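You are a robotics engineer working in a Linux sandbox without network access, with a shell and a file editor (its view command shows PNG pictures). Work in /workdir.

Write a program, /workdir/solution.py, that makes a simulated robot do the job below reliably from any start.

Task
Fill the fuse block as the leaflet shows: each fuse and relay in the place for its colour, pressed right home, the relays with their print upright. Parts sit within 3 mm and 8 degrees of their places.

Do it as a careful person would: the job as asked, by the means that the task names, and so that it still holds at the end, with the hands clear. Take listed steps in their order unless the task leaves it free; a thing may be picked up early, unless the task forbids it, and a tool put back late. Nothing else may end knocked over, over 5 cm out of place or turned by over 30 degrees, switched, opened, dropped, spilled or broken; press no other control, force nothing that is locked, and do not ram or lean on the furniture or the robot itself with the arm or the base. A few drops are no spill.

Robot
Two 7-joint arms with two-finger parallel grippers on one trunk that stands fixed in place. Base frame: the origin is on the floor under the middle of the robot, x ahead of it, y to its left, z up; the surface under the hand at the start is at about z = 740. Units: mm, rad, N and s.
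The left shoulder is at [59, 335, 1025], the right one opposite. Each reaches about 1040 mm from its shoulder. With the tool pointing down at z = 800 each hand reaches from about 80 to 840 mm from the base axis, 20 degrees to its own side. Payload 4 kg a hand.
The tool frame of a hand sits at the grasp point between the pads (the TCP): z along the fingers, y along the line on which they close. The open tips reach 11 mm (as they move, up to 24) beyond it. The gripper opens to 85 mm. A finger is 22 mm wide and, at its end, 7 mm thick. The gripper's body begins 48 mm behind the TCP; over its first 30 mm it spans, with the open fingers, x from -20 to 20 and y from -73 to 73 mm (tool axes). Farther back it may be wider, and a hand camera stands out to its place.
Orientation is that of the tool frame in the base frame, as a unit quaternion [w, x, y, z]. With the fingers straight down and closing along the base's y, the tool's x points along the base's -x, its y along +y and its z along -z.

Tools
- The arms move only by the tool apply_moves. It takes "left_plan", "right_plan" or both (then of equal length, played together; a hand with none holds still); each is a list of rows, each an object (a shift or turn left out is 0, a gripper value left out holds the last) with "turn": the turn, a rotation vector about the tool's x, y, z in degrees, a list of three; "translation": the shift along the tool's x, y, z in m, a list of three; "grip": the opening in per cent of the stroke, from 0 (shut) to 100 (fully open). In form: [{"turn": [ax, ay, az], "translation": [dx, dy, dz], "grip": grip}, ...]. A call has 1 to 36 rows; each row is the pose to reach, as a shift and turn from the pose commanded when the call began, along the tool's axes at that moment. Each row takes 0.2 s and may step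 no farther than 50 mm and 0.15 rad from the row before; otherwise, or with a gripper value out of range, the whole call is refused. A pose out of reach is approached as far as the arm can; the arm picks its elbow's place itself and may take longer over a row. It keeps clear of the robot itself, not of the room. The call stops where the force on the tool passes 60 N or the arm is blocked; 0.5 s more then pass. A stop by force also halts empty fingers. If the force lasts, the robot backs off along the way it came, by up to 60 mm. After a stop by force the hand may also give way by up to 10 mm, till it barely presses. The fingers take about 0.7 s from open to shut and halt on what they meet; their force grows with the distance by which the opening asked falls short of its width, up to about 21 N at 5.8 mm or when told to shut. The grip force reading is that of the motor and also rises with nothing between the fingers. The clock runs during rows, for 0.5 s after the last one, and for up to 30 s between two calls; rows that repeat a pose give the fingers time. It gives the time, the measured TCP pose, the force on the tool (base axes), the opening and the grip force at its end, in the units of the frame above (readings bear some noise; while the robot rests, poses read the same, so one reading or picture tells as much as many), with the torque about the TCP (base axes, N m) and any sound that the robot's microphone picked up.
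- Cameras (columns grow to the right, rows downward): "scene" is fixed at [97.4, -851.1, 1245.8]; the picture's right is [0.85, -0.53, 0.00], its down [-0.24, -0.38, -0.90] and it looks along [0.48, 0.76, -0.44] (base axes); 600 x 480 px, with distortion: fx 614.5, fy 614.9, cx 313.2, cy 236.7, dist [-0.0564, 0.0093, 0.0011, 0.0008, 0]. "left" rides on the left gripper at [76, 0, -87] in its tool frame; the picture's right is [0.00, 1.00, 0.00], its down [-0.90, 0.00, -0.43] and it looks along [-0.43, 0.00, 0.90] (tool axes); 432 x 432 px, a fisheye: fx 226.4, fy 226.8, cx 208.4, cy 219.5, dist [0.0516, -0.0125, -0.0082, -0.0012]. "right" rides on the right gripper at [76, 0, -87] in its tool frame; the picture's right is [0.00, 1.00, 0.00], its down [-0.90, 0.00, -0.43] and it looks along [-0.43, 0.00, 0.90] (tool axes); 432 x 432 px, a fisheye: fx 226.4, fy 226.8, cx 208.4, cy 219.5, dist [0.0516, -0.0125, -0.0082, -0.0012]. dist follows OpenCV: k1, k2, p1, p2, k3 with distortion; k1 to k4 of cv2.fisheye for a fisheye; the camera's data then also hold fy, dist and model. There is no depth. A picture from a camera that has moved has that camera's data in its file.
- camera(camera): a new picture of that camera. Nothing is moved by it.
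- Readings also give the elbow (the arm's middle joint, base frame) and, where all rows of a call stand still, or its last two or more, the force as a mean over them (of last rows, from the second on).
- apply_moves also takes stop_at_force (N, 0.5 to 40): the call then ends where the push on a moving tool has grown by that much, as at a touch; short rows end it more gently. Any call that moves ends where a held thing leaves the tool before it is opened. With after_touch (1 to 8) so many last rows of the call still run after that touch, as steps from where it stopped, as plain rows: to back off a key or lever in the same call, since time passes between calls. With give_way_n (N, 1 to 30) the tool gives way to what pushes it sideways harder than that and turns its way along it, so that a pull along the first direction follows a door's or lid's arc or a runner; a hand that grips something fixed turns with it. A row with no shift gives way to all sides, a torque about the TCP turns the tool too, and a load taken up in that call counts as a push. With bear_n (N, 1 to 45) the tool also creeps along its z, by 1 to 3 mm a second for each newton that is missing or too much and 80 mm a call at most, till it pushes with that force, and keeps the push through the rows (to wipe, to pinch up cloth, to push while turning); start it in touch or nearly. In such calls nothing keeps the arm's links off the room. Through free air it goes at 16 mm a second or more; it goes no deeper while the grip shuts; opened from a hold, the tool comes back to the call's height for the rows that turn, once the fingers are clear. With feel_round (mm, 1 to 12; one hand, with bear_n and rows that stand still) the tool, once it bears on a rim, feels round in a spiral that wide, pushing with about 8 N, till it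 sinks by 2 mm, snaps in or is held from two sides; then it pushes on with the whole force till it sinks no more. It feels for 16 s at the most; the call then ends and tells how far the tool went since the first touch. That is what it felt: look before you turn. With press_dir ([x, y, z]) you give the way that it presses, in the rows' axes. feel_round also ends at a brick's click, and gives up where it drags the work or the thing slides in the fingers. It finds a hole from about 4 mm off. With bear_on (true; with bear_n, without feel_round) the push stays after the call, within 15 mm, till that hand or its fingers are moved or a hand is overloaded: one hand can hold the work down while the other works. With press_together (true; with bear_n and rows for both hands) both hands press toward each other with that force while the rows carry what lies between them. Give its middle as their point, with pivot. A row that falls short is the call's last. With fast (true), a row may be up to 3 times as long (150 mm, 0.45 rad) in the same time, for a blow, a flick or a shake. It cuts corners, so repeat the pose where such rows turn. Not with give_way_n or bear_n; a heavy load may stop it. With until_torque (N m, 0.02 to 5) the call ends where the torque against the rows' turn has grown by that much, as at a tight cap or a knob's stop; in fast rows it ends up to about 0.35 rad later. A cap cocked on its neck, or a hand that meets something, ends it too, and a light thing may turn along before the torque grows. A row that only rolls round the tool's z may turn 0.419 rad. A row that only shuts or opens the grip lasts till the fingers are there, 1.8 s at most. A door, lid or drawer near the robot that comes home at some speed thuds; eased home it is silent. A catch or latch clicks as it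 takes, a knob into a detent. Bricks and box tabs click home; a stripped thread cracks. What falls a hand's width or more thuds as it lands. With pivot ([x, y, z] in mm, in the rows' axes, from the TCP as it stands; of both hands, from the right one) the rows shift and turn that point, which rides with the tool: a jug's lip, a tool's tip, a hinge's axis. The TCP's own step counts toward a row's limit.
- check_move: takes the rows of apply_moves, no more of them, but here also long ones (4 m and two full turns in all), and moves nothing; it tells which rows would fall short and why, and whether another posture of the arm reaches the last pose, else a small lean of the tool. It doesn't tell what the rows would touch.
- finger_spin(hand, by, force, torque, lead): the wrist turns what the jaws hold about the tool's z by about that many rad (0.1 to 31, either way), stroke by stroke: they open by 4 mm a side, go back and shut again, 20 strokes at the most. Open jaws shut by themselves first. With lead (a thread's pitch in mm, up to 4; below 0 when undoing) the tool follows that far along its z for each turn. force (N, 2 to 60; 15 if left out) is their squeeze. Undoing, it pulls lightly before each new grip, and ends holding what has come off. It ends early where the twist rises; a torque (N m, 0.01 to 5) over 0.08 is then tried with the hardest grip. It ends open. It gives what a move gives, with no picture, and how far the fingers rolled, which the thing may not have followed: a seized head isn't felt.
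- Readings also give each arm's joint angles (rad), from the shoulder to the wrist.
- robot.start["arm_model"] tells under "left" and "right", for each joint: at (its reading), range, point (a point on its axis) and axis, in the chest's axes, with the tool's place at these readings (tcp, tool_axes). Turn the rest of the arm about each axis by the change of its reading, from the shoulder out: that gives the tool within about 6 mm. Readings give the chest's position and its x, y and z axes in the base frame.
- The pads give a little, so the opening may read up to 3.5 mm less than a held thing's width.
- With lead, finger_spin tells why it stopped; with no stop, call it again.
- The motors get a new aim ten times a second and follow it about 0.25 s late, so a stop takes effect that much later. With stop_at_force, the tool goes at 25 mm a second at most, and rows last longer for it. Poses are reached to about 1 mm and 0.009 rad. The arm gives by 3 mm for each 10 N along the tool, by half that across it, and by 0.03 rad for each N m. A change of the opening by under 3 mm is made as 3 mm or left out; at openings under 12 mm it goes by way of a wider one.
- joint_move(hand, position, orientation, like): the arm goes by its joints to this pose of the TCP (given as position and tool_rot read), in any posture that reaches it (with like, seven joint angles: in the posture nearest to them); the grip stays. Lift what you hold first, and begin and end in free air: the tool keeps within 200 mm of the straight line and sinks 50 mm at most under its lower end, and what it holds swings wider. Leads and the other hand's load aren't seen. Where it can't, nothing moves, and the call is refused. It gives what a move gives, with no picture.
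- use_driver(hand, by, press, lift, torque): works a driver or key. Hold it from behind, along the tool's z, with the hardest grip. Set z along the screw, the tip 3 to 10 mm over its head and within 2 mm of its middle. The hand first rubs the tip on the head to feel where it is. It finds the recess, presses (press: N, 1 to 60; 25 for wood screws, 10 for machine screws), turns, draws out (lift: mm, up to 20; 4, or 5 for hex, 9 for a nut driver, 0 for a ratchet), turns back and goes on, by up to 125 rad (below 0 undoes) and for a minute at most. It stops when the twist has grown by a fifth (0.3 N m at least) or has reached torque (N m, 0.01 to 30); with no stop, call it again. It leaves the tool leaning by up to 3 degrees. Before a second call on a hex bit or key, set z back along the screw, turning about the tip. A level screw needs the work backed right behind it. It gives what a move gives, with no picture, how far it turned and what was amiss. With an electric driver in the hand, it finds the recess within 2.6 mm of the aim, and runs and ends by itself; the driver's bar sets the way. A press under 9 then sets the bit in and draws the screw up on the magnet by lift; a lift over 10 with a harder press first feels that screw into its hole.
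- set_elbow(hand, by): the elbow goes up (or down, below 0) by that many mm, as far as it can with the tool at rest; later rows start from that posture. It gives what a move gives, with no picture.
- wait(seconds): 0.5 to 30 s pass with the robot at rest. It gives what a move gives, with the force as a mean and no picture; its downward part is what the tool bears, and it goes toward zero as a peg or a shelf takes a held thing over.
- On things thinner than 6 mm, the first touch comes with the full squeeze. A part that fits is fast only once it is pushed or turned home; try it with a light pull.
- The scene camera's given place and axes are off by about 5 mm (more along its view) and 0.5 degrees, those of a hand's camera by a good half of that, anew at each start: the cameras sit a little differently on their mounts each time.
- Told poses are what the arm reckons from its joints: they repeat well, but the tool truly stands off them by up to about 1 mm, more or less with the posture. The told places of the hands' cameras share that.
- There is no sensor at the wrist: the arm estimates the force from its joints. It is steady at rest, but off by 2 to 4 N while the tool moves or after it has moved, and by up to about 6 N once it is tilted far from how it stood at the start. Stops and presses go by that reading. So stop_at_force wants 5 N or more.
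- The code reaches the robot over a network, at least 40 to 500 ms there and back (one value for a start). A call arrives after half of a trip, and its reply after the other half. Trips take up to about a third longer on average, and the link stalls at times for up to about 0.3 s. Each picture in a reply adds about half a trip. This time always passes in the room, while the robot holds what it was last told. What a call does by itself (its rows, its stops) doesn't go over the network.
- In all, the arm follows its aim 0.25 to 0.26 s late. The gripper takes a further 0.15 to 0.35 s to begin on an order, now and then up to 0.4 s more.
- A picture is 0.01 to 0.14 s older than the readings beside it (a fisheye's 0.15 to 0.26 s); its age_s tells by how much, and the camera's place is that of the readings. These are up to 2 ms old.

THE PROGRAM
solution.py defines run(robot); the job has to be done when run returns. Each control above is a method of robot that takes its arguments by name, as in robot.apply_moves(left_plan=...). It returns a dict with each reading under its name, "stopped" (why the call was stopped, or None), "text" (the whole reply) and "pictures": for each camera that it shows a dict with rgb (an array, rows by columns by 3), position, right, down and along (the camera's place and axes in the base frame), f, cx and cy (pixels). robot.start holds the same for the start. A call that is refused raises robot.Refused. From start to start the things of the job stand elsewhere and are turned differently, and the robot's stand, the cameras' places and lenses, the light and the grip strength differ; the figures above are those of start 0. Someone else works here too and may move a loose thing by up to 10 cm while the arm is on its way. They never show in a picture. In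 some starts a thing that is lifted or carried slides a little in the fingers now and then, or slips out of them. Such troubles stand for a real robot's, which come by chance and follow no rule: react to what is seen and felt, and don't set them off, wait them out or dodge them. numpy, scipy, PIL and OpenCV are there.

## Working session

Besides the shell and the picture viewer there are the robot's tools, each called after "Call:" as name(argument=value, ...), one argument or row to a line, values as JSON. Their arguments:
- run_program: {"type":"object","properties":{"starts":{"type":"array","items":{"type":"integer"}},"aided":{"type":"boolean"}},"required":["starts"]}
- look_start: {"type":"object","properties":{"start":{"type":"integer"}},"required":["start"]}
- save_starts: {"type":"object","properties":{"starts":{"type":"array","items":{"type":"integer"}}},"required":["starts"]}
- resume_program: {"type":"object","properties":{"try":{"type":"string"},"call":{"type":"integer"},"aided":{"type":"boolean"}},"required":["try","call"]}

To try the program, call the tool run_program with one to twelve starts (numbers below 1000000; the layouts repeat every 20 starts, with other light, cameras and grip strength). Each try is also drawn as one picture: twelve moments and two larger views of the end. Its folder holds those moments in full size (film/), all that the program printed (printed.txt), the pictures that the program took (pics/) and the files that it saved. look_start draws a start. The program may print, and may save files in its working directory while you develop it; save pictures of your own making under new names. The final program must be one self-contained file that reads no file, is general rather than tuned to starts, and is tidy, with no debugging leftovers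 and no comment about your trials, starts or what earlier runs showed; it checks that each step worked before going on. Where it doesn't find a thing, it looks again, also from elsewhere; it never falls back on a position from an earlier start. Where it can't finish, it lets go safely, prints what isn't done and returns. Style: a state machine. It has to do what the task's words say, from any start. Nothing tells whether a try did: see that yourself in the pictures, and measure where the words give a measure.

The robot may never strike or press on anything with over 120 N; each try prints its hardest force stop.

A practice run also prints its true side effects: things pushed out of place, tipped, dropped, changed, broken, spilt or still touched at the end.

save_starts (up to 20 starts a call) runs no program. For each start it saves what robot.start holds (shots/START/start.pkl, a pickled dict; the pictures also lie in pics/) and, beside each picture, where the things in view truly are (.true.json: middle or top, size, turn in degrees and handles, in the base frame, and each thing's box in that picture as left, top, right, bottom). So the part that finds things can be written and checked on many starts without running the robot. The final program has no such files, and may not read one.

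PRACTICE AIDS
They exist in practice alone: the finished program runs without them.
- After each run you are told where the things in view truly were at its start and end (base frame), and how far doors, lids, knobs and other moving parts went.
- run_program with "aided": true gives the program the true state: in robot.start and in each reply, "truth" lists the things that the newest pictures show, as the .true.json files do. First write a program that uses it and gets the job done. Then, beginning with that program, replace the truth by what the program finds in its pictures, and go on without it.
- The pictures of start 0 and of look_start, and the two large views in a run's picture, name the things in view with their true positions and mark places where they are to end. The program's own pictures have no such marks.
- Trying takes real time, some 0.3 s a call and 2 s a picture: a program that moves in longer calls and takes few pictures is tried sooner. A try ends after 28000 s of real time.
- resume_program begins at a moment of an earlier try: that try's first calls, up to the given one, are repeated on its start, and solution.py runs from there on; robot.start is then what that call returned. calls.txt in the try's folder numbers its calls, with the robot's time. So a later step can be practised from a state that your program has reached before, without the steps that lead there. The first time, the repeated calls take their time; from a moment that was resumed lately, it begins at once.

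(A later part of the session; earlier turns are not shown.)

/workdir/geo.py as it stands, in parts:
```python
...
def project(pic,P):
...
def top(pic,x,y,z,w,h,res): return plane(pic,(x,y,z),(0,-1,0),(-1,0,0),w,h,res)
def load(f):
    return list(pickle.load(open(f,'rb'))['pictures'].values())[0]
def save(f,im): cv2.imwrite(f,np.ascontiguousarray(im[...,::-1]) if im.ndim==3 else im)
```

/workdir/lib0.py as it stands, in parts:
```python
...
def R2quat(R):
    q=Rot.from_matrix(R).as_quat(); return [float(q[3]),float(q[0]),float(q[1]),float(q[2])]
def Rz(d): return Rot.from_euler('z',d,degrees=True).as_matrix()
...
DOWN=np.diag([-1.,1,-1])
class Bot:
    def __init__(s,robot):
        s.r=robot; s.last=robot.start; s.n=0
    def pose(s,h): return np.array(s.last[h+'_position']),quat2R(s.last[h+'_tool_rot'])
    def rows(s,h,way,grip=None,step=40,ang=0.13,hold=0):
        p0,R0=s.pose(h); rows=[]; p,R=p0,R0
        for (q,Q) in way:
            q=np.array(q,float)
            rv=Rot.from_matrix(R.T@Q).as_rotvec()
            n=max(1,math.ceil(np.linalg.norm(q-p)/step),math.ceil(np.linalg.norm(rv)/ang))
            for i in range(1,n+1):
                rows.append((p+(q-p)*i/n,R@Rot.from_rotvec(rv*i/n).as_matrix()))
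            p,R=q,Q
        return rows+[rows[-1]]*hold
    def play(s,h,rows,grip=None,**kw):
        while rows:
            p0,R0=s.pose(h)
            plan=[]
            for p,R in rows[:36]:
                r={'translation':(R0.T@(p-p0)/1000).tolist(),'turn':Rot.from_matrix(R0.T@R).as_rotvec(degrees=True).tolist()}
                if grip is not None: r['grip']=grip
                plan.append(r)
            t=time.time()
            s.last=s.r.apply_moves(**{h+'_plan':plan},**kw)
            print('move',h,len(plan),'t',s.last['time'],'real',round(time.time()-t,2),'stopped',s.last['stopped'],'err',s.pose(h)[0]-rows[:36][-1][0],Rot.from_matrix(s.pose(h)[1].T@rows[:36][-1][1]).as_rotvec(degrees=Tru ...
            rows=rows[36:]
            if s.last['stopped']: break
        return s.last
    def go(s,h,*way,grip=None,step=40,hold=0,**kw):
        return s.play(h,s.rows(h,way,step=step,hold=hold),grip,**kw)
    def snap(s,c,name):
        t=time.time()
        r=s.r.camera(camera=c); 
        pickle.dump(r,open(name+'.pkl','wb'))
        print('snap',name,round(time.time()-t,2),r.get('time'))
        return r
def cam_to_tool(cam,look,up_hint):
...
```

View /workdir/v/t.png

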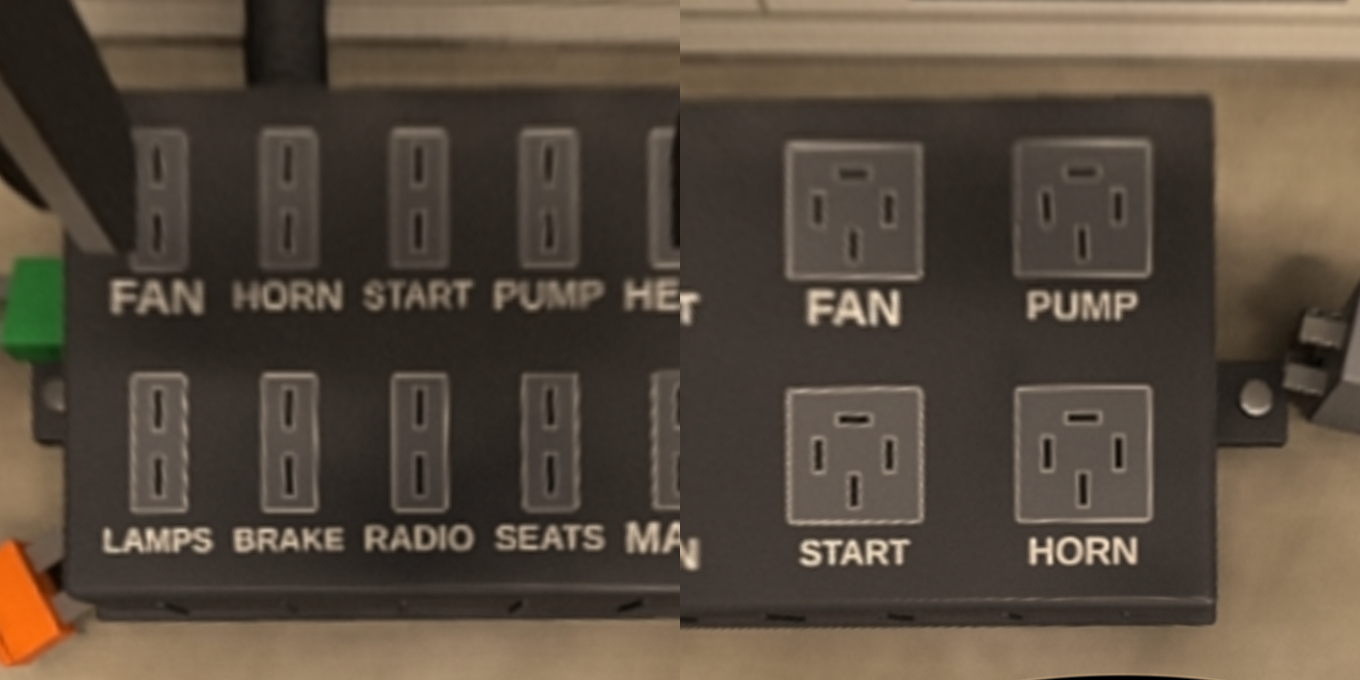

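```bash
cd /workdir; cat > ba0.py <<'E'
from geo import *
from scipy.optimize import least_squares
from scipy.spatial.transform import Rotation as Rot
np.set_printoptions(precision=2,suppress=True,linewidth=200)
RES=0.4
def tmpl(kind,res=RES,ss=4):
    # columns along -y (right), rows along -x (down)
    w,h=(22,38) if kind=='f' else (38,38)
    u=(np.arange(int(w/res)*ss)-(ss-1)/2)/ss; u=(u-int(w/res)/2)*res
    v=(np.arange(int(h/res)*ss)-(ss-1)/2)/ss; v=(v-int(h/res)/2)*res
    U,V=np.meshgrid(u,v); im=np.full(U.shape,55.,np.float32)
    def box(cx,cy,a,b,val): im[(abs(U-cx)<a/2)&(abs(V-cy)<b/2)]=val
    if kind=='f':
        box(0,0,13.6,33,150); box(0,0,12.6,32,90)
        for s in (-1,1): box(0,8.1*s,3.4,10.6,130); box(0,8.1*s,2.2,9.4,15)
    else:
        box(0,0,32,32,150); box(0,0,31,31,90)
        for cx,cy,a,b in ((-8.3,0,2.2,7.6),(8.3,0,2.2,7.6),(0,8.4,2.2,7.6),(0,-8.4,7.6,2.2)):
            box(cx,cy,a+1.2,b+1.2,130); box(cx,cy,a,b,15)
    im=cv2.resize(im,None,fx=1/ss,fy=1/ss,interpolation=cv2.INTER_AREA)
    return cv2.GaussianBlur(im,(0,0),1.2)
T={k:tmpl(k) for k in 'fr'}
def corr(pic,e):
    B=np.array([pic['right'],pic['down'],pic['along']]).T
    B=Rot.from_matrix(B).as_matrix()
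    B2=B@Rot.from_rotvec(np.radians(e[3:])).as_matrix()
    return dict(pic,position=pic['position']+B@e[:3],right=B2[:,0],down=B2[:,1],along=B2[:,2])
def sockets(p):
    x,y,z,yaw,fp,rp,gap,rows=p
    L=[('f',r*rows/2,gap+(4-i)*fp) for r in (-1,1) for i in range(5)]+[('r',r*rows/2,-i*rp) for r in (-1,1) for i in range(2)]
    c,s=np.cos(np.radians(yaw)),np.sin(np.radians(yaw))
    return [(k,np.array([x+c*a-s*b,y+s*a+c*b,z])) for k,a,b in L]
def peak(r):
    j,i=np.unravel_index(r.argmax(),r.shape)
    if not(0<j<r.shape[0]-1 and 0<i<r.shape[1]-1): return None
    f=lambda a,b,c:0.5*(a-c)/(a-2*b+c)
    return i+f(*r[j,i-1:i+2]),j+f(*r[j-1:j+2,i]),r[j,i]
if __name__=='__main__':
  P=[load(f'runs/004_start0/a{n}.pkl') for n in range(1,8)]
  p=np.array([525,-174,779,0,30,53,50,57.]); e=np.zeros(6)
  for it in range(4):
    obs=[]
    for n,pic in enumerate(P):
        pc=corr(pic,e)
        for i,(k,c) in enumerate(sockets(p)):
            m=20 if it==0 else 8
            t=T[k]; w,h=(t.shape[1]+2*m)*RES+1e-6,(t.shape[0]+2*m)*RES+1e-6
            im=top(pc,*c,w,h,RES).mean(2).astype(np.float32)
            pk=peak(cv2.matchTemplate(im,t,cv2.TM_CCOEFF_NORMED))
            if pk and pk[2]>0.72:
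                q=c+np.array([-(pk[1]-m)*RES,-(pk[0]-m)*RES,0])
                obs.append((n,i,project(pc,q),pk[2]))
    def res(v):
        S=sockets(v[:8]); C=[corr(pic,v[8:]) for pic in P]
        return np.r_[np.concatenate([project(C[n],S[i][1])-uv for n,i,uv,s in obs]),v[8:11]/3*.3,v[11:]/.3*.3]
    r=least_squares(res,np.r_[p,e],loss='soft_l1',f_scale=.5); p,e=r.x[:8],r.x[8:]
    print(len(obs),np.mean([o[3] for o in obs]),p,e,np.std(r.fun))
  for n in range(7): print(n,np.array([r.fun[2*j:2*j+2] for j,o in enumerate(obs) if o[0]==n]).mean(0),np.array([r.fun[2*j:2*j+2] for j,o in enumerate(obs) if o[0]==n]).std(0))
  print(np.array([c for k,c in sockets(p)]))
E
python3 ba0.py
```

```text
72 0.83947253 [ 532.39 -171.97  775.08   -0.08   30.92   54.16   50.11   58.15] [ 4.61 -1.34  5.15 -0.55  0.02  0.49] 0.5217360723116025
69 0.84313935 [ 532.55 -172.73  775.09   -0.05   30.9    54.05   50.17   58.12] [ 3.79 -1.22  5.34 -0.54  0.05  0.5 ] 0.4993599201979343
70 0.84086204 [ 532.22 -172.64  774.82   -0.07   30.92   54.12   50.09   58.15] [ 3.9  -1.66  5.13 -0.56  0.01  0.5 ] 0.5064610985953888
70 0.84067297 [ 532.22 -172.67  774.83   -0.07   30.92   54.12   50.09   58.15] [ 3.88 -1.66  5.13 -0.56  0.01  0.5 ] 0.5069798028245618
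0 [-0.08  0.03] [0.18 0.25]
1 [0.6  0.08] [0.16 0.15]
2 [-1.17 -0.65] [0.21 0.22]
3 [-0.44  0.4 ] [0.55 0.38]
4 [-0.08 -0.05] [0.28 0.15]
5 [ 0.41 -0.06] [0.33 0.1 ]
6 [0.21 0.07] [0.22 0.15]
[[ 503.35    1.12  774.83]
 [ 503.32  -29.8   774.83]
 [ 503.28  -60.71  774.83]
 [ 503.24  -91.63  774.83]
 [ 503.2  -122.54  774.83]
 [ 561.51    1.05  774.83]
 [ 561.47  -29.87  774.83]
 [ 561.43  -60.78  774.83]
 [ 561.39  -91.7   774.83]
 [ 561.36 -122.61  774.83]
 [ 503.14 -172.63  774.83]
 [ 503.08 -226.75  774.83]
 [ 561.3  -172.7   774.83]
 [ 561.23 -226.82  774.83]]
```

```bash
cd /workdir
cat > e2.py <<'E'
def tr(r,name):
    return [(t['name'],t['centre'],t['yaw'],t['tilt']) for t in r.get('truth',[]) if name in t['name']]
def run(robot):
    b=Bot(robot); h='left'
    b.go('right',([450,-400,950],DOWN))
    b.go(h,([380,-60,800],DOWN),grip=0,hold=3)
    b.snap(h,'closed')
    b.go(h,([380,-60,772],DOWN),hold=1)
    b.go(h,([380,-60,745],DOWN),step=1,stop_at_force=6); print('TABLE',b.pose(h)[0],b.last['text'][:300])
    b.go(h,([380,-60,850],DOWN),([532,-145,850],DOWN),([532,-145,806],DOWN),hold=1)
    b.go(h,([532,-145,780],DOWN),step=1,stop_at_force=6); print('BLOCK',b.pose(h)[0])
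    b.go(h,([532,-145,860],DOWN),([503,-60,860],DOWN),hold=2); b.snap(h,'b1')
    b.go(h,([440,180,860],DOWN),([440,180,830],DOWN),grip=30,hold=2)
    b.go(h,([440,180,788],DOWN),hold=2); b.snap(h,'b2')
    b.go(h,([440,180,788],DOWN),grip=0,hold=5); print(b.last['left_opening'],b.last['left_finger_force']); b.snap(h,'b3')
    b.go(h,([440,180,840],DOWN),hold=2); r=b.snap(h,'b4'); print(tr(r,'yellow'))
    for dx,dy in ((0,15),(0,5),(0,3),(0,2),(5,0),(3,0),(0,0)):
        x,y=503.3+dx,-60.7+dy
        b.go(h,([x,y,840],DOWN),([x,y,820],DOWN),hold=2)
        b.go(h,([x,y,795],DOWN),step=1,stop_at_force=6); print('OFF',dx,dy,b.pose(h)[0],b.last['text'][:200].split('time')[0]); r=b.snap(h,f'c{dx}_{dy}'); print(tr(r,'yellow'))
        if dx or dy: b.go(h,([x,y,840],DOWN))
    b.go(h,(b.pose(h)),hold=10,bear_n=12); print(b.last['text'])
    b.go(h,(b.pose(h)),hold=10,bear_n=25); print(b.last['text'])
    r=b.snap(h,f'd'); print(tr(r,'yellow'))
    b.go(h,(b.pose(h)),hold=3,grip=20)
    b.go(h,([x,y,860],DOWN),hold=2)
    r=b.snap(h,f'e'); print(tr(r,'yellow'))
E
cat lib0.py e2.py > solution.py
```

```text
(no output)
```

Call:
run_program(
  starts=[0],
  aided=true,
)

```text
start 0: the program ran to its end; ended at 72 s after 49 calls; force stops 0; side effects: none; picture: runs/005_start0/film.png
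truly, at the start (base frame, mm): orange fuse middle [540.0, 180.0, 765.0], turned 90.0 degrees; yellow fuse middle [440.0, 180.0, 765.0], turned 90.0 degrees; red fuse middle [636.0, 140.0, 744.0], turned -15.0 degrees; green fuse middle [440.0, 252.0, 765.0], turned 90.0 degrees; blue fuse middle [704.0, 238.0, 744.0], turned -7.0 degrees; green fuse middle [550.0, 46.0, 747.0], turned 12.0 degrees; blue fuse middle [494.0, 196.0, 744.0], turned 58.0 degrees; yellow fuse middle [410.0, 21.0, 744.0], turned -35.0 degrees; orange fuse middle [468.0, 44.0, 749.0], turned 117.0 degrees; red fuse middle [685.0, 166.0, 744.0], turned -41.0 degrees; grey relay middle [485.0, -404.0, 754.0], turned 78.0 degrees; white relay middle [368.0, -383.0, 754.0], turned 104.0 degrees; white relay middle [618.0, -419.0, 754.0], turned -148.0 degrees; grey relay middle [532.0, -303.0, 754.0], turned 77.0 degrees; fuse leaflet middle [724.0, -142.0, 873.0], turned -91.0 degrees; fuse stand middle [540.0, 180.0, 750.0], turned -90.0 degrees
truly, at the end (base frame, mm): orange fuse middle [540.0, 180.0, 765.0], turned 90.0 degrees; yellow fuse middle [501.0, -46.0, 778.0], turned 90.0 degrees; red fuse middle [636.0, 140.0, 744.0], turned -15.0 degrees; green fuse middle [440.0, 252.0, 765.0], turned 90.0 degrees; blue fuse middle [704.0, 238.0, 744.0], turned -7.0 degrees; green fuse middle [550.0, 46.0, 747.0], turned 12.0 degrees; blue fuse middle [494.0, 196.0, 744.0], turned 58.0 degrees; yellow fuse middle [410.0, 21.0, 744.0], turned -35.0 degrees; orange fuse middle [468.0, 44.0, 749.0], turned 117.0 degrees; red fuse middle [685.0, 166.0, 744.0], turned -41.0 degrees; grey relay middle [485.0, -404.0, 754.0], turned 78.0 degrees; white relay middle [368.0, -383.0, 754.0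], turned 104.0 degrees; white relay middle [618.0, -419.0, 754.0], turned -148.0 degrees; grey relay middle [532.0, -303.0, 754.0], turned 77.0 degrees; relay stand middle [440.0, -405.0, 750.0], turned -90.0 degrees; fuse leaflet middle [724.0, -142.0, 873.0], turned -91.0 degrees
2.0, 791.0], 90.0, 1), ('yellow fuse', [410.0, 21.0, 744.0], -35.0, 87)]
move left 11 t 65.3 real 2.79 stopped None err [ 0.  -0.1 -0.1] [-0.11  0.    0.  ] F [-1.2, -1.1, 12.0] pics []
time: 65.3
left_position: [503.3, -61.9, 814.1]
left_tool_rot: [0.002, 0.001, 1.0, -0.002]
left_contact_force: [-1.2, -1.1, 12.0]
left_mean force: [-1.15, -1.17, 11.06]
left_ft_torque: [0.42, 0.25, -0.04]
left_opening: 8.7
left_finger_force: 20.7
left_joint angles: [0.456, 0.962, -0.559, 1.237, 0.515, 1.077, 2.086]
left_elbow: [370.9, 185.0, 1268.9]
right_position: [449.8, -400.2, 950.2]
right_tool_rot: [0.0, -0.001, 1.0, 0.002]
right_contact_force: [-1.1, 0.3, -0.8]
right_mean force: [-1.06, 0.14, -0.79]
right_ft_torque: [-0.11, -0.19, 0.06]
right_opening: 85.2
right_finger_force: 0.0
right_joint angles: [-0.784, 0.44, -0.838, 1.792, 0.365, 1.073, 2.96]
right_elbow: [179.0, -458.8, 1408.0]
left joints allow a turn about the tool's z of: [1.222, -6.109]
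chest position: [0.0, 0.1, 1024.7]
chest axes: [[1.0, 0.0, 0.0002], [0.0, 1.0, -0.0001], [-0.0002, 0.0001, 1.0]]
move left 11 t 68.1 real 2.68 stopped None err [ 0.2 -0.9 -0.1] [-0.11  0.34 -0.  ] F [-5.0, 1.7, 25.8] pics []
time: 68.1
left_position: [503.5, -62.8, 814.0]
left_tool_rot: [0.005, 0.001, 1.0, -0.003]
left_contact_force: [-5.0, 1.7, 25.8]
left_mean force: [-4.61, 1.32, 23.9]
left_ft_torque: [0.55, 0.22, 0.02]
left_opening: 8.7
left_finger_force: 21.0
left_joint angles: [0.457, 0.958, -0.555, 1.244, 0.52, 1.068, 2.079]
left_elbow: [369.8, 184.1, 1268.9]
right_position: [449.6, -400.1, 950.4]
right_tool_rot: [0.0, -0.001, 1.0, 0.001]
right_contact_force: [-1.0, 0.2, -0.8]
right_mean force: [-1.06, 0.16, -0.79]
right_ft_torque: [-0.05, -0.19, 0.06]
right_opening: 85.2
right_finger_force: 0.0
right_joint angles: [-0.784, 0.44, -0.838, 1.792, 0.365, 1.073, 2.96]
right_elbow: [179.0, -458.8, 1408.0]
left joints allow a turn about the tool's z of: [1.222, -6.109]
chest position: [-0.3, 0.1, 1024.7]
chest axes: [[1.0, 0.0, 0.0005], [0.0, 1.0, -0.0001], [-0.0005, 0.0001, 1.0]]
snap d 1.44 None
[('yellow fuse', [502.0, -62.0, 791.0], 90.0, 2), ('yellow fuse', [410.0, 21.0, 744.0], -35.0, 87)]
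move left 4 t 70.5 real 2.7 stopped None err [0. 0. 0.] [ 0.    0.11 -0.  ] F [0.1, -2.2, 0.3] pics []
move left 4 t 71.8 real 1.44 stopped None err [ -0.5   1.6 -16.8] [ 0.46 -0.57 -0.11] F [-1.7, 0.1, -0.5] pics []
snap e 1.14 None
[('yellow fuse', [501.0, -46.0, 778.0], 90.0, 87), ('yellow fuse', [410.0, 21.0, 744.0], -35.0, 87)]
```

```bash
cd /workdir; grep -v -e '^snap' -e '^right' -e '^chest' -e 'elbow' -e 'joint' runs/005_start0/printed.txt | cut -c1-220
```

```text
move right 7 t 2.0 real 2.04 stopped None err [ 0.  -0.3  0.1] [0.34 0.11 0.23] F [-2.3, 0.4, 0.3] pics []
move left 13 t 5.2 real 2.48 stopped None err [ 0.  -0.5 -0.1] [ 0.11  0.23 -0.34] F [-0.3, 0.2, 0.3] pics []
move left 2 t 6.3 real 0.99 stopped None err [-0.1  0.8 -0.7] [-0.23 -0.34  0.11] F [-0.8, -0.2, -0.3] pics []
move left 27 t 9.3 real 2.09 stopped stopped in row 12 (left hand): the force on the tool changed by as much as was asked; the commanded pose now lies on the row's line, as far along as the tool got err [-0.2  0.5 18.7] 
TABLE [379.8 -59.5 763.7] time: 9.3
left_position: [379.8, -59.5, 763.7]
left_tool_rot: [-0.003, -0.001, 1.0, -0.002]
left_contact_force: [-1.0, 0.7, 1.0]
left_ft_torque: [-0.17, -0.02, 0.06]
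left_opening: 0.0
left_finger_force: 15.4
move left 11 t 12.1 real 1.98 stopped None err [ 0.6 -0.4  0.4] [0.23 0.11 0.23] F [0.0, -0.7, 1.2] pics []
move left 27 t 15.9 real 2.95 stopped stopped in row 16 (left hand): the force on the tool changed by as much as was asked; the commanded pose now lies on the row's line, as far along as the tool got err [-0.1  0.  17.5]
BLOCK [ 531.9 -145.   797.5]
move left 7 t 17.9 real 1.34 stopped None err [-0.4  0.7 -0.7] [-0.11  0.34 -0.34] F [0.3, -1.3, 0.6] pics []
move left 10 t 20.6 real 2.3 stopped None err [-1.1 -0.8  0.2] [0.11 0.   0.23] F [-0.3, 0.4, 1.2] pics []
move left 4 t 22.0 real 1.14 stopped None err [-0.8 -0.1  0. ] [0.11 0.   0.23] F [1.2, 0.2, 0.5] pics []
move left 6 t 24.0 real 1.6 stopped None err [1.8 0.1 0.6] [-0.34 -0.23 -0.34] F [0.1, 0.3, 1.4] pics []
8.7 21.0
move left 4 t 25.5 real 1.74 stopped None err [-0.4  0.1 -0.4] [0.11 0.   0.23] F [-0.8, 0.5, 0.2] pics []
[('yellow fuse', [438.0, 180.0, 817.0], 90.0, 1), ('yellow fuse', [410.0, 21.0, 744.0], -35.0, 87)]
move left 9 t 28.0 real 3.05 stopped None err [-1.2 -0.1  0.5] [-0.11  0.23 -0.23] F [-1.1, -1.3, -0.1] pics []
move left 26 t 30.9 real 2.57 stopped stopped in row 12 (left hand): the force on the tool changed by as much as was asked; the commanded pose now lies on the row's line, as far along as the tool got err [-0.8 -0.1 19.2]
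OFF 0 15 [502.5 -45.8 814.2] 
[('yellow fuse', [501.0, -46.0, 791.0], 90.0, 1), ('yellow fuse', [410.0, 21.0, 744.0], -35.0, 87)]
move left 1 t 31.9 real 1.07 stopped None err [ 0.3  0.4 -0.1] [ 0.23 -0.23  0.23] F [-1.6, -1.2, 0.7] pics []
move left 4 t 33.3 real 1.58 stopped None err [ 0.3 -0.5 -0.3] [ 0.    0.   -0.11] F [-0.8, -1.0, -1.1] pics []
move left 25 t 36.2 real 2.99 stopped stopped in row 12 (left hand): the force on the tool changed by as much as was asked; the commanded pose now lies on the row's line, as far along as the tool got err [ 0.4 -0.9 19.1]
OFF 0 5 [503.7 -56.6 814.1] 
[('yellow fuse', [502.0, -56.0, 791.0], 90.0, 1), ('yellow fuse', [410.0, 21.0, 744.0], -35.0, 87)]
move left 1 t 37.1 real 1.02 stopped None err [ 0.1  1.4 -0.5] [0.   0.11 0.  ] F [-1.7, -1.2, -1.2] pics []
move left 4 t 38.5 real 1.24 stopped None err [-0.5 -1.4  0.6] [ 0.    0.11 -0.11] F [-1.0, -1.1, -0.6] pics []
move left 26 t 41.3 real 2.97 stopped stopped in row 11 (left hand): the force on the tool changed by as much as was asked; the commanded pose now lies on the row's line, as far along as the tool got err [-0.3 -0.8 19.2]
OFF 0 3 [503.  -58.5 814.2] 
[('yellow fuse', [502.0, -59.0, 791.0], 90.0, 1), ('yellow fuse', [410.0, 21.0, 744.0], -35.0, 87)]
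move left 1 t 42.2 real 1.09 stopped None err [0.8 0.3 0.1] [-0.23 -0.23  0.34] F [-0.7, -2.7, -0.1] pics []
move left 4 t 43.6 real 1.52 stopped None err [-0.7 -0.4 -0.3] [ 0.34  0.11 -0.23] F [-0.4, -0.7, 0.3] pics []
move left 25 t 46.5 real 2.8 stopped stopped in row 11 (left hand): the force on the tool changed by as much as was asked; the commanded pose now lies on the row's line, as far along as the tool got err [-0.3 -0.3 19.1] 
OFF 0 2 [503.  -59.  814.1] 
[('yellow fuse', [501.0, -59.0, 791.0], 90.0, 1), ('yellow fuse', [410.0, 21.0, 744.0], -35.0, 87)]
move left 1 t 47.5 real 1.03 stopped None err [-0.7  0.7 -0.8] [ 0.   -0.    0.11] F [0.3, -0.2, -0.5] pics []
move left 4 t 48.9 real 1.7 stopped None err [ 0.7 -0.5  1.1] [-0.11  0.11  0.11] F [-0.1, 0.0, -1.5] pics []
move left 27 t 51.9 real 3.11 stopped stopped in row 12 (left hand): the force on the tool changed by as much as was asked; the commanded pose now lies on the row's line, as far along as the tool got err [ 0.2 -0.6 19.2]
OFF 5 0 [508.5 -61.3 814.2] 
[('yellow fuse', [507.0, -61.0, 791.0], 90.0, 1), ('yellow fuse', [410.0, 21.0, 744.0], -35.0, 87)]
move left 1 t 52.8 real 0.81 stopped None err [ 0.1  0.7 -0.5] [-0.11  0.   -0.23] F [0.0, -1.1, -0.3] pics []
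move left 4 t 54.2 real 1.35 stopped None err [ 0.3 -0.8  0.1] [-0.11  0.    0.23] F [-0.2, -0.4, -0.9] pics []
move left 26 t 57.2 real 2.67 stopped stopped in row 12 (left hand): the force on the tool changed by as much as was asked; the commanded pose now lies on the row's line, as far along as the tool got err [-0.1 -0.3 19.3]
OFF 3 0 [506.2 -61.  814.3] 
[('yellow fuse', [505.0, -61.0, 791.0], 90.0, 1), ('yellow fuse', [410.0, 21.0, 744.0], -35.0, 87)]
move left 1 t 58.1 real 1.08 stopped None err [ 0.5  0.8 -0.7] [ 0.34 -0.11  0.  ] F [-0.9, -1.0, -0.4] pics []
move left 4 t 59.5 real 1.71 stopped None err [-0.5 -0.9  0.7] [0.11 0.34 0.  ] F [-1.2, -1.9, -0.5] pics []
move left 26 t 62.4 real 2.54 stopped stopped in row 12 (left hand): the force on the tool changed by as much as was asked; the commanded pose now lies on the row's line, as far along as the tool got err [ 0.  -1.1 19.2]
OFF 0 0 [503.3 -61.8 814.2] 
[('yellow fuse', [502.0, -62.0, 791.0], 90.0, 1), ('yellow fuse', [410.0, 21.0, 744.0], -35.0, 87)]
move left 11 t 65.3 real 2.79 stopped None err [ 0.  -0.1 -0.1] [-0.11  0.    0.  ] F [-1.2, -1.1, 12.0] pics []
time: 65.3
left_position: [503.3, -61.9, 814.1]
left_tool_rot: [0.002, 0.001, 1.0, -0.002]
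left_contact_force: [-1.2, -1.1, 12.0]
left_mean force: [-1.15, -1.17, 11.06]
left_ft_torque: [0.42, 0.25, -0.04]
left_opening: 8.7
left_finger_force: 20.7
move left 11 t 68.1 real 2.68 stopped None err [ 0.2 -0.9 -0.1] [-0.11  0.34 -0.  ] F [-5.0, 1.7, 25.8] pics []
time: 68.1
left_position: [503.5, -62.8, 814.0]
left_tool_rot: [0.005, 0.001, 1.0, -0.003]
left_contact_force: [-5.0, 1.7, 25.8]
left_mean force: [-4.61, 1.32, 23.9]
left_ft_torque: [0.55, 0.22, 0.02]
left_opening: 8.7
left_finger_force: 21.0
[('yellow fuse', [502.0, -62.0, 791.0], 90.0, 2), ('yellow fuse', [410.0, 21.0, 744.0], -35.0, 87)]
move left 4 t 70.5 real 2.7 stopped None err [0. 0. 0.] [ 0.    0.11 -0.  ] F [0.1, -2.2, 0.3] pics []
move left 4 t 71.8 real 1.44 stopped None err [ -0.5   1.6 -16.8] [ 0.46 -0.57 -0.11] F [-1.7, 0.1, -0.5] pics []
[('yellow fuse', [501.0, -46.0, 778.0], 90.0, 87), ('yellow fuse', [410.0, 21.0, 744.0], -35.0, 87)]
```

```bash
cd /workdir; cat > mont.py <<'E'
import sys,pickle,numpy as np,cv2
from geo import *
def mont(ims,out,cols=3,scale=1.0,labels=None):
    ims=[cv2.resize(i,None,fx=scale,fy=scale,interpolation=cv2.INTER_CUBIC if scale>1 else cv2.INTER_AREA) if scale!=1 else i.copy() for i in ims]
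    ims=[np.dstack([i]*3) if i.ndim==2 else i for i in ims]
    h=max(i.shape[0] for i in ims); w=max(i.shape[1] for i in ims)
    rows=-(-len(ims)//cols); M=np.zeros((rows*h,cols*w,3),np.uint8)
    for k,i in enumerate(ims):
        i=np.ascontiguousarray(i)
        if labels: cv2.putText(i,str(labels[k]),(3,12),0,.42,(255,0,255),1)
        M[k//cols*h:k//cols*h+i.shape[0],k%cols*w:k%cols*w+i.shape[1]]=i
    save(out,M)
if __name__=='__main__':
    d=sys.argv[1]; sc=float(sys.argv[2]); cols=int(sys.argv[3]); names=sys.argv[4:]
    mont([load(f'{d}/{n}.pkl')['rgb'] for n in names],'v/t.png',cols,sc,names)
E
python3 mont.py runs/005_start0 1.2 3 closed b3 b4 c0_15 c0_0 e; cat runs/005_start0/calls.txt | tail -8
```

```text
42 62.4 s apply_moves
43 62.5 s camera
44 65.3 s apply_moves
45 68.1 s apply_moves
46 68.2 s camera
47 70.5 s apply_moves
48 71.8 s apply_moves
49 71.9 s camera
```

View /workdir/v/t.png

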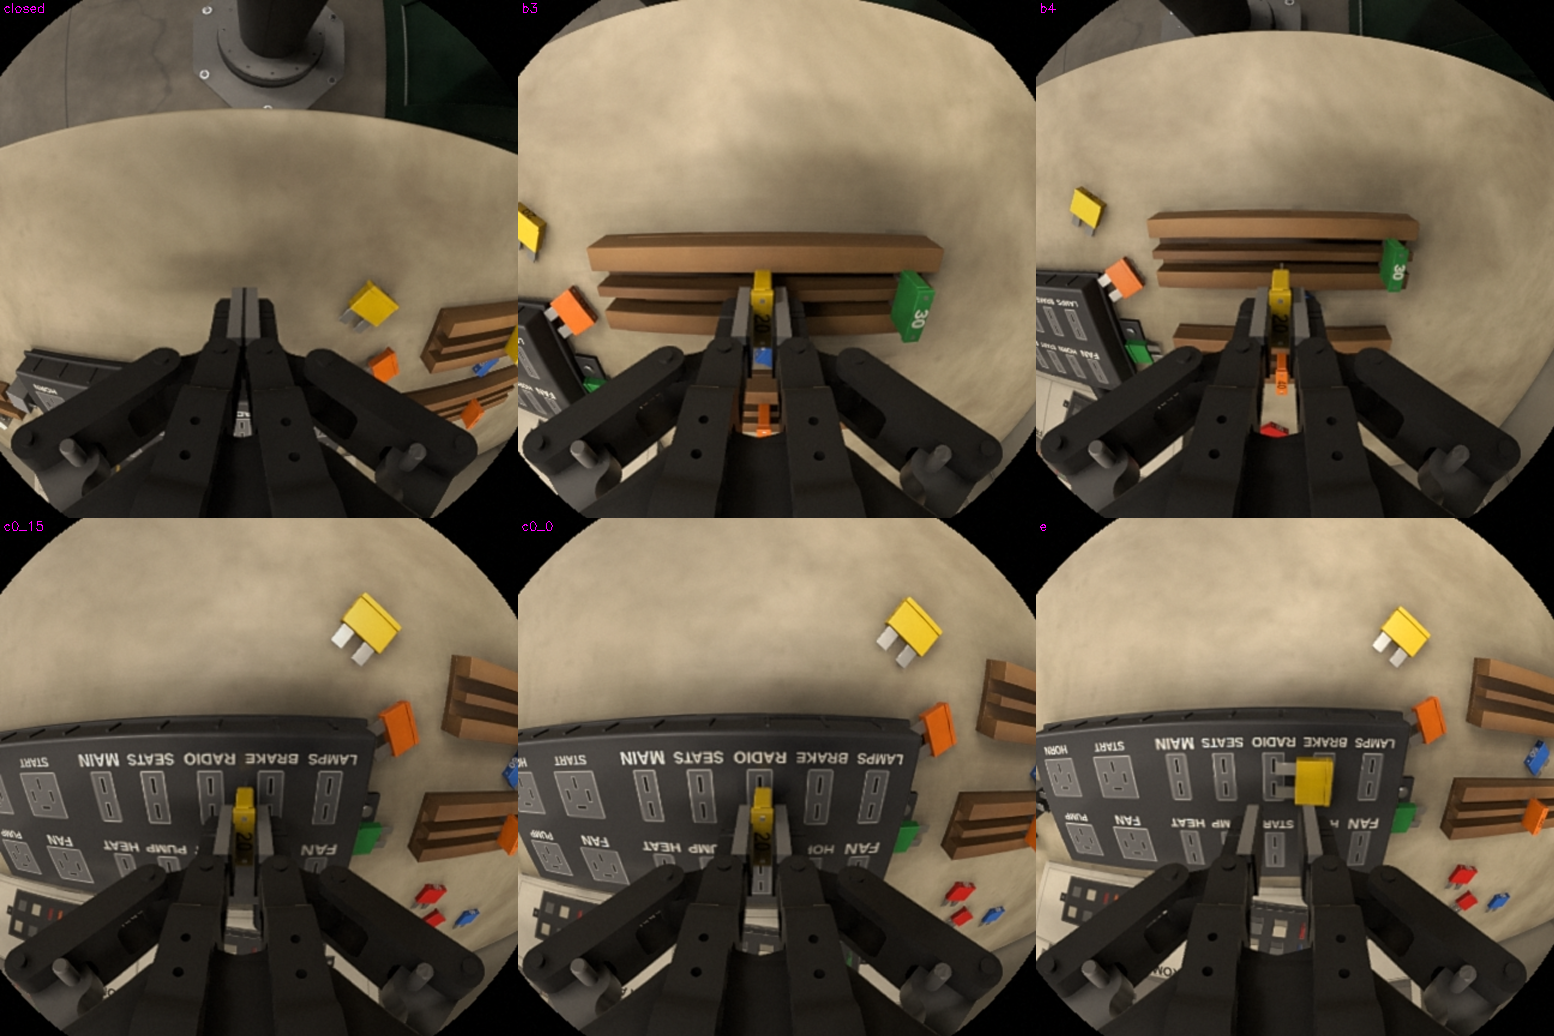

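```bash
cd /workdir; python3 - <<'E'
s=open('lib0.py').read()
s=s.replace("""        s.r=robot; s.last=robot.start; s.n=0""","""        s.r=robot; s.last=robot.start; s.n=0
        s.cmd={h:s.pose(h) for h in ('left','right')}""")
s=s.replace("p0,R0=s.pose(h); rows=[]","p0,R0=s.cmd[h]; rows=[]").replace("            p0,R0=s.pose(h)\n","            p0,R0=s.cmd[h]\n")
a=s.index("            print('move'"); b=s.index("            rows=rows[36:]")
s=s[:a]+"""            L=s.last
            extra={k:v for k,v in L.items() if k not in ('text','truth','pictures','time','stopped') and not k.startswith(('left','right','chest'))}
            print('mv',h[0],len(plan),'t',L['time'],'p',s.pose(h)[0],'err',s.pose(h)[0]-rows[:36][-1][0],Rot.from_matrix(s.pose(h)[1].T@rows[:36][-1][1]).as_rotvec(degrees=True),'F',L[h+'_contact_force'],'T',L[h+'_ft_torque'],'op',L[h+'_opening'],L['stopped'] or '',extra or '')
            s.cmd[h]=s.pose(h) if (L['stopped'] or 'bear_n' in kw) else rows[:36][-1]
"""+s[b:]
s=s.replace("        print('snap',name,round(time.time()-t,2),r.get('time'))\n","")
s+='''
def tr(r,name):
    return [(t['name'],t['centre'],t['yaw'],t['tilt']) for t in r.get('truth',[]) if name in t['name']]
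'''
open('lib0.py','w').write(s)
E
cat > e3.py <<'E'
def run(robot):
    b=Bot(robot); h='left'
    x,y=503.3,-60.7
    b.go(h,([x,y,840],DOWN),([x-1,y+2.5,817],DOWN),hold=2)
    b.go(h,b.cmd[h],hold=3,bear_n=12,feel_round=4); print(b.last['text'][:600])
    r=b.snap(h,f'd'); print(tr(r,'yellow'))
    b.go(h,b.cmd[h],hold=3)
    b.go(h,b.cmd[h],hold=8,bear_n=25)
    r=b.snap(h,f'd2'); print(tr(r,'yellow'))
    b.go(h,b.cmd[h],hold=3)
    b.go(h,b.cmd[h],hold=3,grip=20)
    b.go(h,([x,y,860],DOWN),hold=2)
    r=b.snap(h,f'e'); print(tr(r,'yellow'))
    b.go(h,([x,y,860],DOWN),grip=0,hold=4)
    b.go(h,([x,y,825],DOWN),hold=1)
    b.go(h,b.cmd[h],hold=12,bear_n=35)
    r=b.snap(h,f'f'); print(tr(r,'yellow'))
    b.go(h,([x,y,860],DOWN),hold=2)
    r=b.snap(h,f'g'); print(tr(r,'yellow'))
E
cat lib0.py e3.py > solution.py
```

```text
(no output)
```

Call:
resume_program(
  try="runs/005_start0",
  call=40,
  aided=true,
)

```text
start 0: the program ran to its end; ended at 87 s after 16 calls; force stops 0; side effects: none; picture: runs/006_start0/film.png
truly, at the start (base frame, mm): orange fuse middle [540.0, 180.0, 765.0], turned 90.0 degrees; yellow fuse middle [440.0, 180.0, 765.0], turned 90.0 degrees; red fuse middle [636.0, 140.0, 744.0], turned -15.0 degrees; green fuse middle [440.0, 252.0, 765.0], turned 90.0 degrees; blue fuse middle [704.0, 238.0, 744.0], turned -7.0 degrees; green fuse middle [550.0, 46.0, 747.0], turned 12.0 degrees; blue fuse middle [494.0, 196.0, 744.0], turned 58.0 degrees; yellow fuse middle [410.0, 21.0, 744.0], turned -35.0 degrees; orange fuse middle [468.0, 44.0, 749.0], turned 117.0 degrees; red fuse middle [685.0, 166.0, 744.0], turned -41.0 degrees; grey relay middle [485.0, -404.0, 754.0], turned 78.0 degrees; white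 relay middle [368.0, -383.0, 754.0], turned 104.0 degrees; white relay middle [618.0, -419.0, 754.0], turned -148.0 degrees; grey relay middle [532.0, -303.0, 754.0], turned 77.0 degrees; fuse leaflet middle [724.0, -142.0, 873.0], turned -91.0 degrees; fuse stand middle [540.0, 180.0, 750.0], turned -90.0 degrees
truly, at the end (base frame, mm): orange fuse middle [540.0, 180.0, 765.0], turned 90.0 degrees; yellow fuse middle [500.0, -64.0, 778.0], turned 90.0 degrees; red fuse middle [636.0, 140.0, 744.0], turned -15.0 degrees; green fuse middle [440.0, 252.0, 765.0], turned 90.0 degrees; blue fuse middle [704.0, 238.0, 744.0], turned -7.0 degrees; green fuse middle [550.0, 46.0, 747.0], turned 12.0 degrees; blue fuse middle [494.0, 196.0, 744.0], turned 58.0 degrees; yellow fuse middle [410.0, 21.0, 744.0], turned -35.0 degrees; orange fuse middle [468.0, 44.0, 749.0], turned 117.0 degrees; red fuse middle [685.0, 166.0, 744.0], turned -41.0 degrees; grey relay middle [485.0, -404.0, 754.0], turned 78.0 degrees; white relay middle [368.0, -383.0, 754.0], turned 104.0 degrees; white relay middle [618.0, -419.0, 754.0], turned -148.0 degrees; grey relay middle [532.0, -303.0, 754.0], turned 77.0 degrees; relay stand middle [440.0, -405.0, 750.0], turned -90.0 degrees; fuse leaflet middle [724.0, -142.0, 873.0], turned -91.0 degrees
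ides; the commanded pose is now the measured one {'the left tool went since the first touch': [-0.4, -5.2, -8.7], 'stopped in row 4 (left hand)': 'it sank and bears again, or is held from two sides; the commanded pose is now the measured one'}
time: 69.7
left_position: [501.7, -64.2, 805.6]
left_tool_rot: [0.004, 0.0, 1.0, -0.003]
left_contact_force: [-0.1, -1.6, 0.0]
left_mean force: [-1.22, -0.53, 7.43]
left_ft_torque: [0.21, 0.01, 0.07]
left_opening: 8.7
left_finger_force: 21.3
left_joint angles: [0.461, 0.969, -0.553, 1.251, 0.524, 1.052, 2.07]
left_elbow: [372.0, 182.1, 1266.1]
right_position: [449.7, -400.4, 950.0]
right_tool_rot: [0.0, -0.001, 1.0, 0.002]
right_contact_force: [-0.8, 0.9, -0.4]
right_mean force: [-1.05, 0.84, -0.56]
right_ft_torque: [-0.15, -0.15, 0.08]
right_opening: 85.2
right_finger_force: 0.0
right_joint a
[('yellow fuse', [500.0, -64.0, 783.0], 90.0, 1), ('yellow fuse', [410.0, 21.0, 744.0], -35.0, 87)]
mv l 4 t 71.2 p [501.7 -64.2 805.6] err [0. 0. 0.] [ 0.11 -0.   -0.  ] F [-0.6, -1.2, -0.2] T [0.24, 0.03, 0.07] op 8.7  
mv l 9 t 73.6 p [501.6 -64.6 800.7] err [-0.1 -0.4 -4.9] [ 0.    0.34 -0.  ] F [-7.4, 6.4, 24.3] T [0.38, 0.23, 0.16] op 8.7  {'heard': 'snap'}
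[('yellow fuse', [500.0, -64.0, 778.0], 90.0, 1), ('yellow fuse', [410.0, 21.0, 744.0], -35.0, 87)]
mv l 4 t 75.1 p [501.6 -64.6 800.7] err [0. 0. 0.] [ 0.11  0.   -0.  ] F [-7.4, 6.5, 24.4] T [0.37, 0.23, 0.16] op 8.7  
mv l 4 t 77.8 p [501.6 -64.5 800.7] err [0.  0.1 0. ] [0. 0. 0.] F [-0.5, -1.2, 0.2] T [0.19, 0.15, 0.18] op 17.7  
mv l 4 t 79.1 p [504.2 -61.1 844.9] err [  0.9  -0.4 -15.1] [-0.   -0.34 -0.11] F [-1.9, -0.7, 0.2] T [0.12, -0.23, 0.02] op 17.7  
[('yellow fuse', [500.0, -64.0, 778.0], 90.0, 0), ('yellow fuse', [410.0, 21.0, 744.0], -35.0, 87)]
mv l 5 t 81.3 p [504.2 -61.  844.7] err [  0.9  -0.3 -15.3] [ 0.11 -0.34 -0.11] F [-1.9, -0.6, 0.3] T [0.11, -0.23, 0.02] op 0.0  
mv l 2 t 82.3 p [503.3 -60.8 818.8] err [ 0.  -0.1 -6.2] [-0.   -0.34 -0.23] F [-4.8, 3.0, 16.4] T [0.19, 0.15, -0.03] op 0.0  
mv l 13 t 85.5 p [503.4 -61.3 818.7] err [ 0.1 -0.6 -6.3] [-0.23 -0.34 -0.23] F [-9.1, 7.6, 34.9] T [0.29, 0.38, -0.02] op 0.0  
[('yellow fuse', [500.0, -64.0, 778.0], 90.0, 3), ('yellow fuse', [410.0, 21.0, 744.0], -35.0, 87)]
mv l 4 t 87.0 p [503.4 -60.3 838.4] err [  0.1   0.4 -21.6] [ 0.34 -0.23  0.34] F [-0.9, -0.6, -1.3] T [0.15, -0.19, 0.04] op 0.0  
[('yellow fuse', [500.0, -64.0, 778.0], 90.0, 0), ('yellow fuse', [410.0, 21.0, 744.0], -35.0, 87)]
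```

```bash
cd /workdir; cat runs/006*/printed.txt | cut -c1-420
```

```text
mv l 4 t 59.5 p [501.4 -58.5 817.1] err [-0.9 -0.3  0.1] [0.11 0.34 0.  ] F [-1.0, -1.9, -0.1] T [0.27, -0.1, 0.03] op 8.7  
mv l 4 t 69.7 p [501.7 -64.2 805.6] err [ -0.6  -6.  -11.4] [-0.34  0.46  0.  ] F [-0.1, -1.6, 0.0] T [0.21, 0.01, 0.07] op 8.7 stopped in row 4 (left hand): it sank and bears again, or is held from two sides; the commanded pose is now the measured one {'the left tool went since the first touch': [-0.4, -5.2, -8.7], 'stopped in row 4 (left hand)': 'it sank and bears again, or is held from two sides; the commanded pos
time: 69.7
left_position: [501.7, -64.2, 805.6]
left_tool_rot: [0.004, 0.0, 1.0, -0.003]
left_contact_force: [-0.1, -1.6, 0.0]
left_mean force: [-1.22, -0.53, 7.43]
left_ft_torque: [0.21, 0.01, 0.07]
left_opening: 8.7
left_finger_force: 21.3
left_joint angles: [0.461, 0.969, -0.553, 1.251, 0.524, 1.052, 2.07]
left_elbow: [372.0, 182.1, 1266.1]
right_position: [449.7, -400.4, 950.0]
right_tool_rot: [0.0, -0.001, 1.0, 0.002]
right_contact_force: [-0.8, 0.9, -0.4]
right_mean force: [-1.05, 0.84, -0.56]
right_ft_torque: [-0.15, -0.15, 0.08]
right_opening: 85.2
right_finger_force: 0.0
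right_joint a
[('yellow fuse', [500.0, -64.0, 783.0], 90.0, 1), ('yellow fuse', [410.0, 21.0, 744.0], -35.0, 87)]
mv l 4 t 71.2 p [501.7 -64.2 805.6] err [0. 0. 0.] [ 0.11 -0.   -0.  ] F [-0.6, -1.2, -0.2] T [0.24, 0.03, 0.07] op 8.7  
mv l 9 t 73.6 p [501.6 -64.6 800.7] err [-0.1 -0.4 -4.9] [ 0.    0.34 -0.  ] F [-7.4, 6.4, 24.3] T [0.38, 0.23, 0.16] op 8.7  {'heard': 'snap'}
[('yellow fuse', [500.0, -64.0, 778.0], 90.0, 1), ('yellow fuse', [410.0, 21.0, 744.0], -35.0, 87)]
mv l 4 t 75.1 p [501.6 -64.6 800.7] err [0. 0. 0.] [ 0.11  0.   -0.  ] F [-7.4, 6.5, 24.4] T [0.37, 0.23, 0.16] op 8.7  
mv l 4 t 77.8 p [501.6 -64.5 800.7] err [0.  0.1 0. ] [0. 0. 0.] F [-0.5, -1.2, 0.2] T [0.19, 0.15, 0.18] op 17.7  
mv l 4 t 79.1 p [504.2 -61.1 844.9] err [  0.9  -0.4 -15.1] [-0.   -0.34 -0.11] F [-1.9, -0.7, 0.2] T [0.12, -0.23, 0.02] op 17.7  
[('yellow fuse', [500.0, -64.0, 778.0], 90.0, 0), ('yellow fuse', [410.0, 21.0, 744.0], -35.0, 87)]
mv l 5 t 81.3 p [504.2 -61.  844.7] err [  0.9  -0.3 -15.3] [ 0.11 -0.34 -0.11] F [-1.9, -0.6, 0.3] T [0.11, -0.23, 0.02] op 0.0  
mv l 2 t 82.3 p [503.3 -60.8 818.8] err [ 0.  -0.1 -6.2] [-0.   -0.34 -0.23] F [-4.8, 3.0, 16.4] T [0.19, 0.15, -0.03] op 0.0  
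mv l 13 t 85.5 p [503.4 -61.3 818.7] err [ 0.1 -0.6 -6.3] [-0.23 -0.34 -0.23] F [-9.1, 7.6, 34.9] T [0.29, 0.38, -0.02] op 0.0  
[('yellow fuse', [500.0, -64.0, 778.0], 90.0, 3), ('yellow fuse', [410.0, 21.0, 744.0], -35.0, 87)]
mv l 4 t 87.0 p [503.4 -60.3 838.4] err [  0.1   0.4 -21.6] [ 0.34 -0.23  0.34] F [-0.9, -0.6, -1.3] T [0.15, -0.19, 0.04] op 0.0  
[('yellow fuse', [500.0, -64.0, 778.0], 90.0, 0), ('yellow fuse', [410.0, 21.0, 744.0], -35.0, 87)]
```

```bash
cd /workdir
cat > e4.py <<'E'
def run(robot):
    b=Bot(robot); A,B='left','right'
    b.go(B,([420,-250,950],DOWN),grip=25)
    u=np.array([math.cos(math.radians(-35)),math.sin(math.radians(-35)),0])
    c=np.array([410,21,0])-6.2*u
    R=Rz(-35+180)@DOWN
    print(R[:,0],u)
    print(robot.check_move(left_plan=[{'turn':[0,0,-145]}])['text'])
    print(robot.check_move(left_plan=[{'turn':[0,0,100]},{'turn':[0,0,215]}])['text'])
    b.go(A,(c+[0,0,880],DOWN),grip=48)
    r=robot.joint_move(hand=A,position=list(c+[0,0,880]),orientation=R2quat(R)); b.last=r; print(r['left_joint angles'],r['time'],b.pose(A)); b.cmd[A]=(c+[0,0,880],R)
    b.go(A,(c+[0,0,790],R),hold=1)
    for i in range(4):
        p,Q=b.pose(A); e=c+[0,0,790]-p
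        b.go(A,(b.cmd[A][0]+e,R),hold=1); print('  miss',b.pose(A)[0]-c-[0,0,790])
    b.snap(A,'p0')
    b.go(A,(c+[0,0,755],R),step=3,stop_at_force=6)
    p=b.pose(A)[0]
    b.go(A,(p+[0,0,2],R))
    b.go(A,b.cmd[A],grip=0); b.snap(A,'p1')
    b.go(A,(c+[0,0,860],R)); r=b.snap(A,'p2'); print(tr(r,'yellow'))
    s=math.sqrt(.5)
    RA=np.array([[0,s,-s],[1,0,0],[0,-s,-s]]).T
    RB=np.array([[-1,0,0],[0,s,s],[0,s,-s]]).T
    H=np.array([400,-80,860.])   # body centre
    pA=H-RA[:,2]*19.7
    r=robot.joint_move(hand=A,position=list(pA),orientation=R2quat(RA)); b.last=r; print(r['left_joint angles'],r['time'],b.pose(A)); b.cmd[A]=(pA,RA)
    pB=H-RB[:,2]*(23.7-4)
    b.go(B,(pB-RB[:,2]*60,RB),hold=1); b.snap(A,'h0a'); b.snap(B,'h0b'); b.snap('scene','h0s')
    b.go(B,(pB-RB[:,2]*22,RB),hold=1); b.snap(B,'h1b')
    b.go(B,(pB,RB),step=5,hold=1,stop_at_force=6); b.snap(A,'h2a'); b.snap(B,'h2b')
    b.go(B,b.cmd[B],grip=0); print(b.last['left_contact_force'])
    b.go(A,b.cmd[A],grip=48)
    b.go(A,(pA-RA[:,2]*30,RA),hold=1); b.snap(A,'h3a'); r=b.snap(B,'h3b'); print(tr(r,'yellow'))
    b.go(A,(pA-RA[:,2]*80+[0,50,0],RA),([400,200,950],RA))
    b.go(B,([501,-64,850],DOWN),([501,-64,818],DOWN),hold=1); r=b.snap(B,'i0'); print(tr(r,'yellow'))
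    b.go(B,b.cmd[B],hold=3,bear_n=25,feel_round=4)
    r=b.snap(B,'i1'); print(tr(r,'yellow'))
    b.go(B,b.cmd[B],grip=20)
    b.go(B,([501,-64,870],DOWN),hold=1); r=b.snap(B,'i2'); print(tr(r,'yellow'))
E
cat lib0.py e4.py > solution.py
```

```text
(no output)
```

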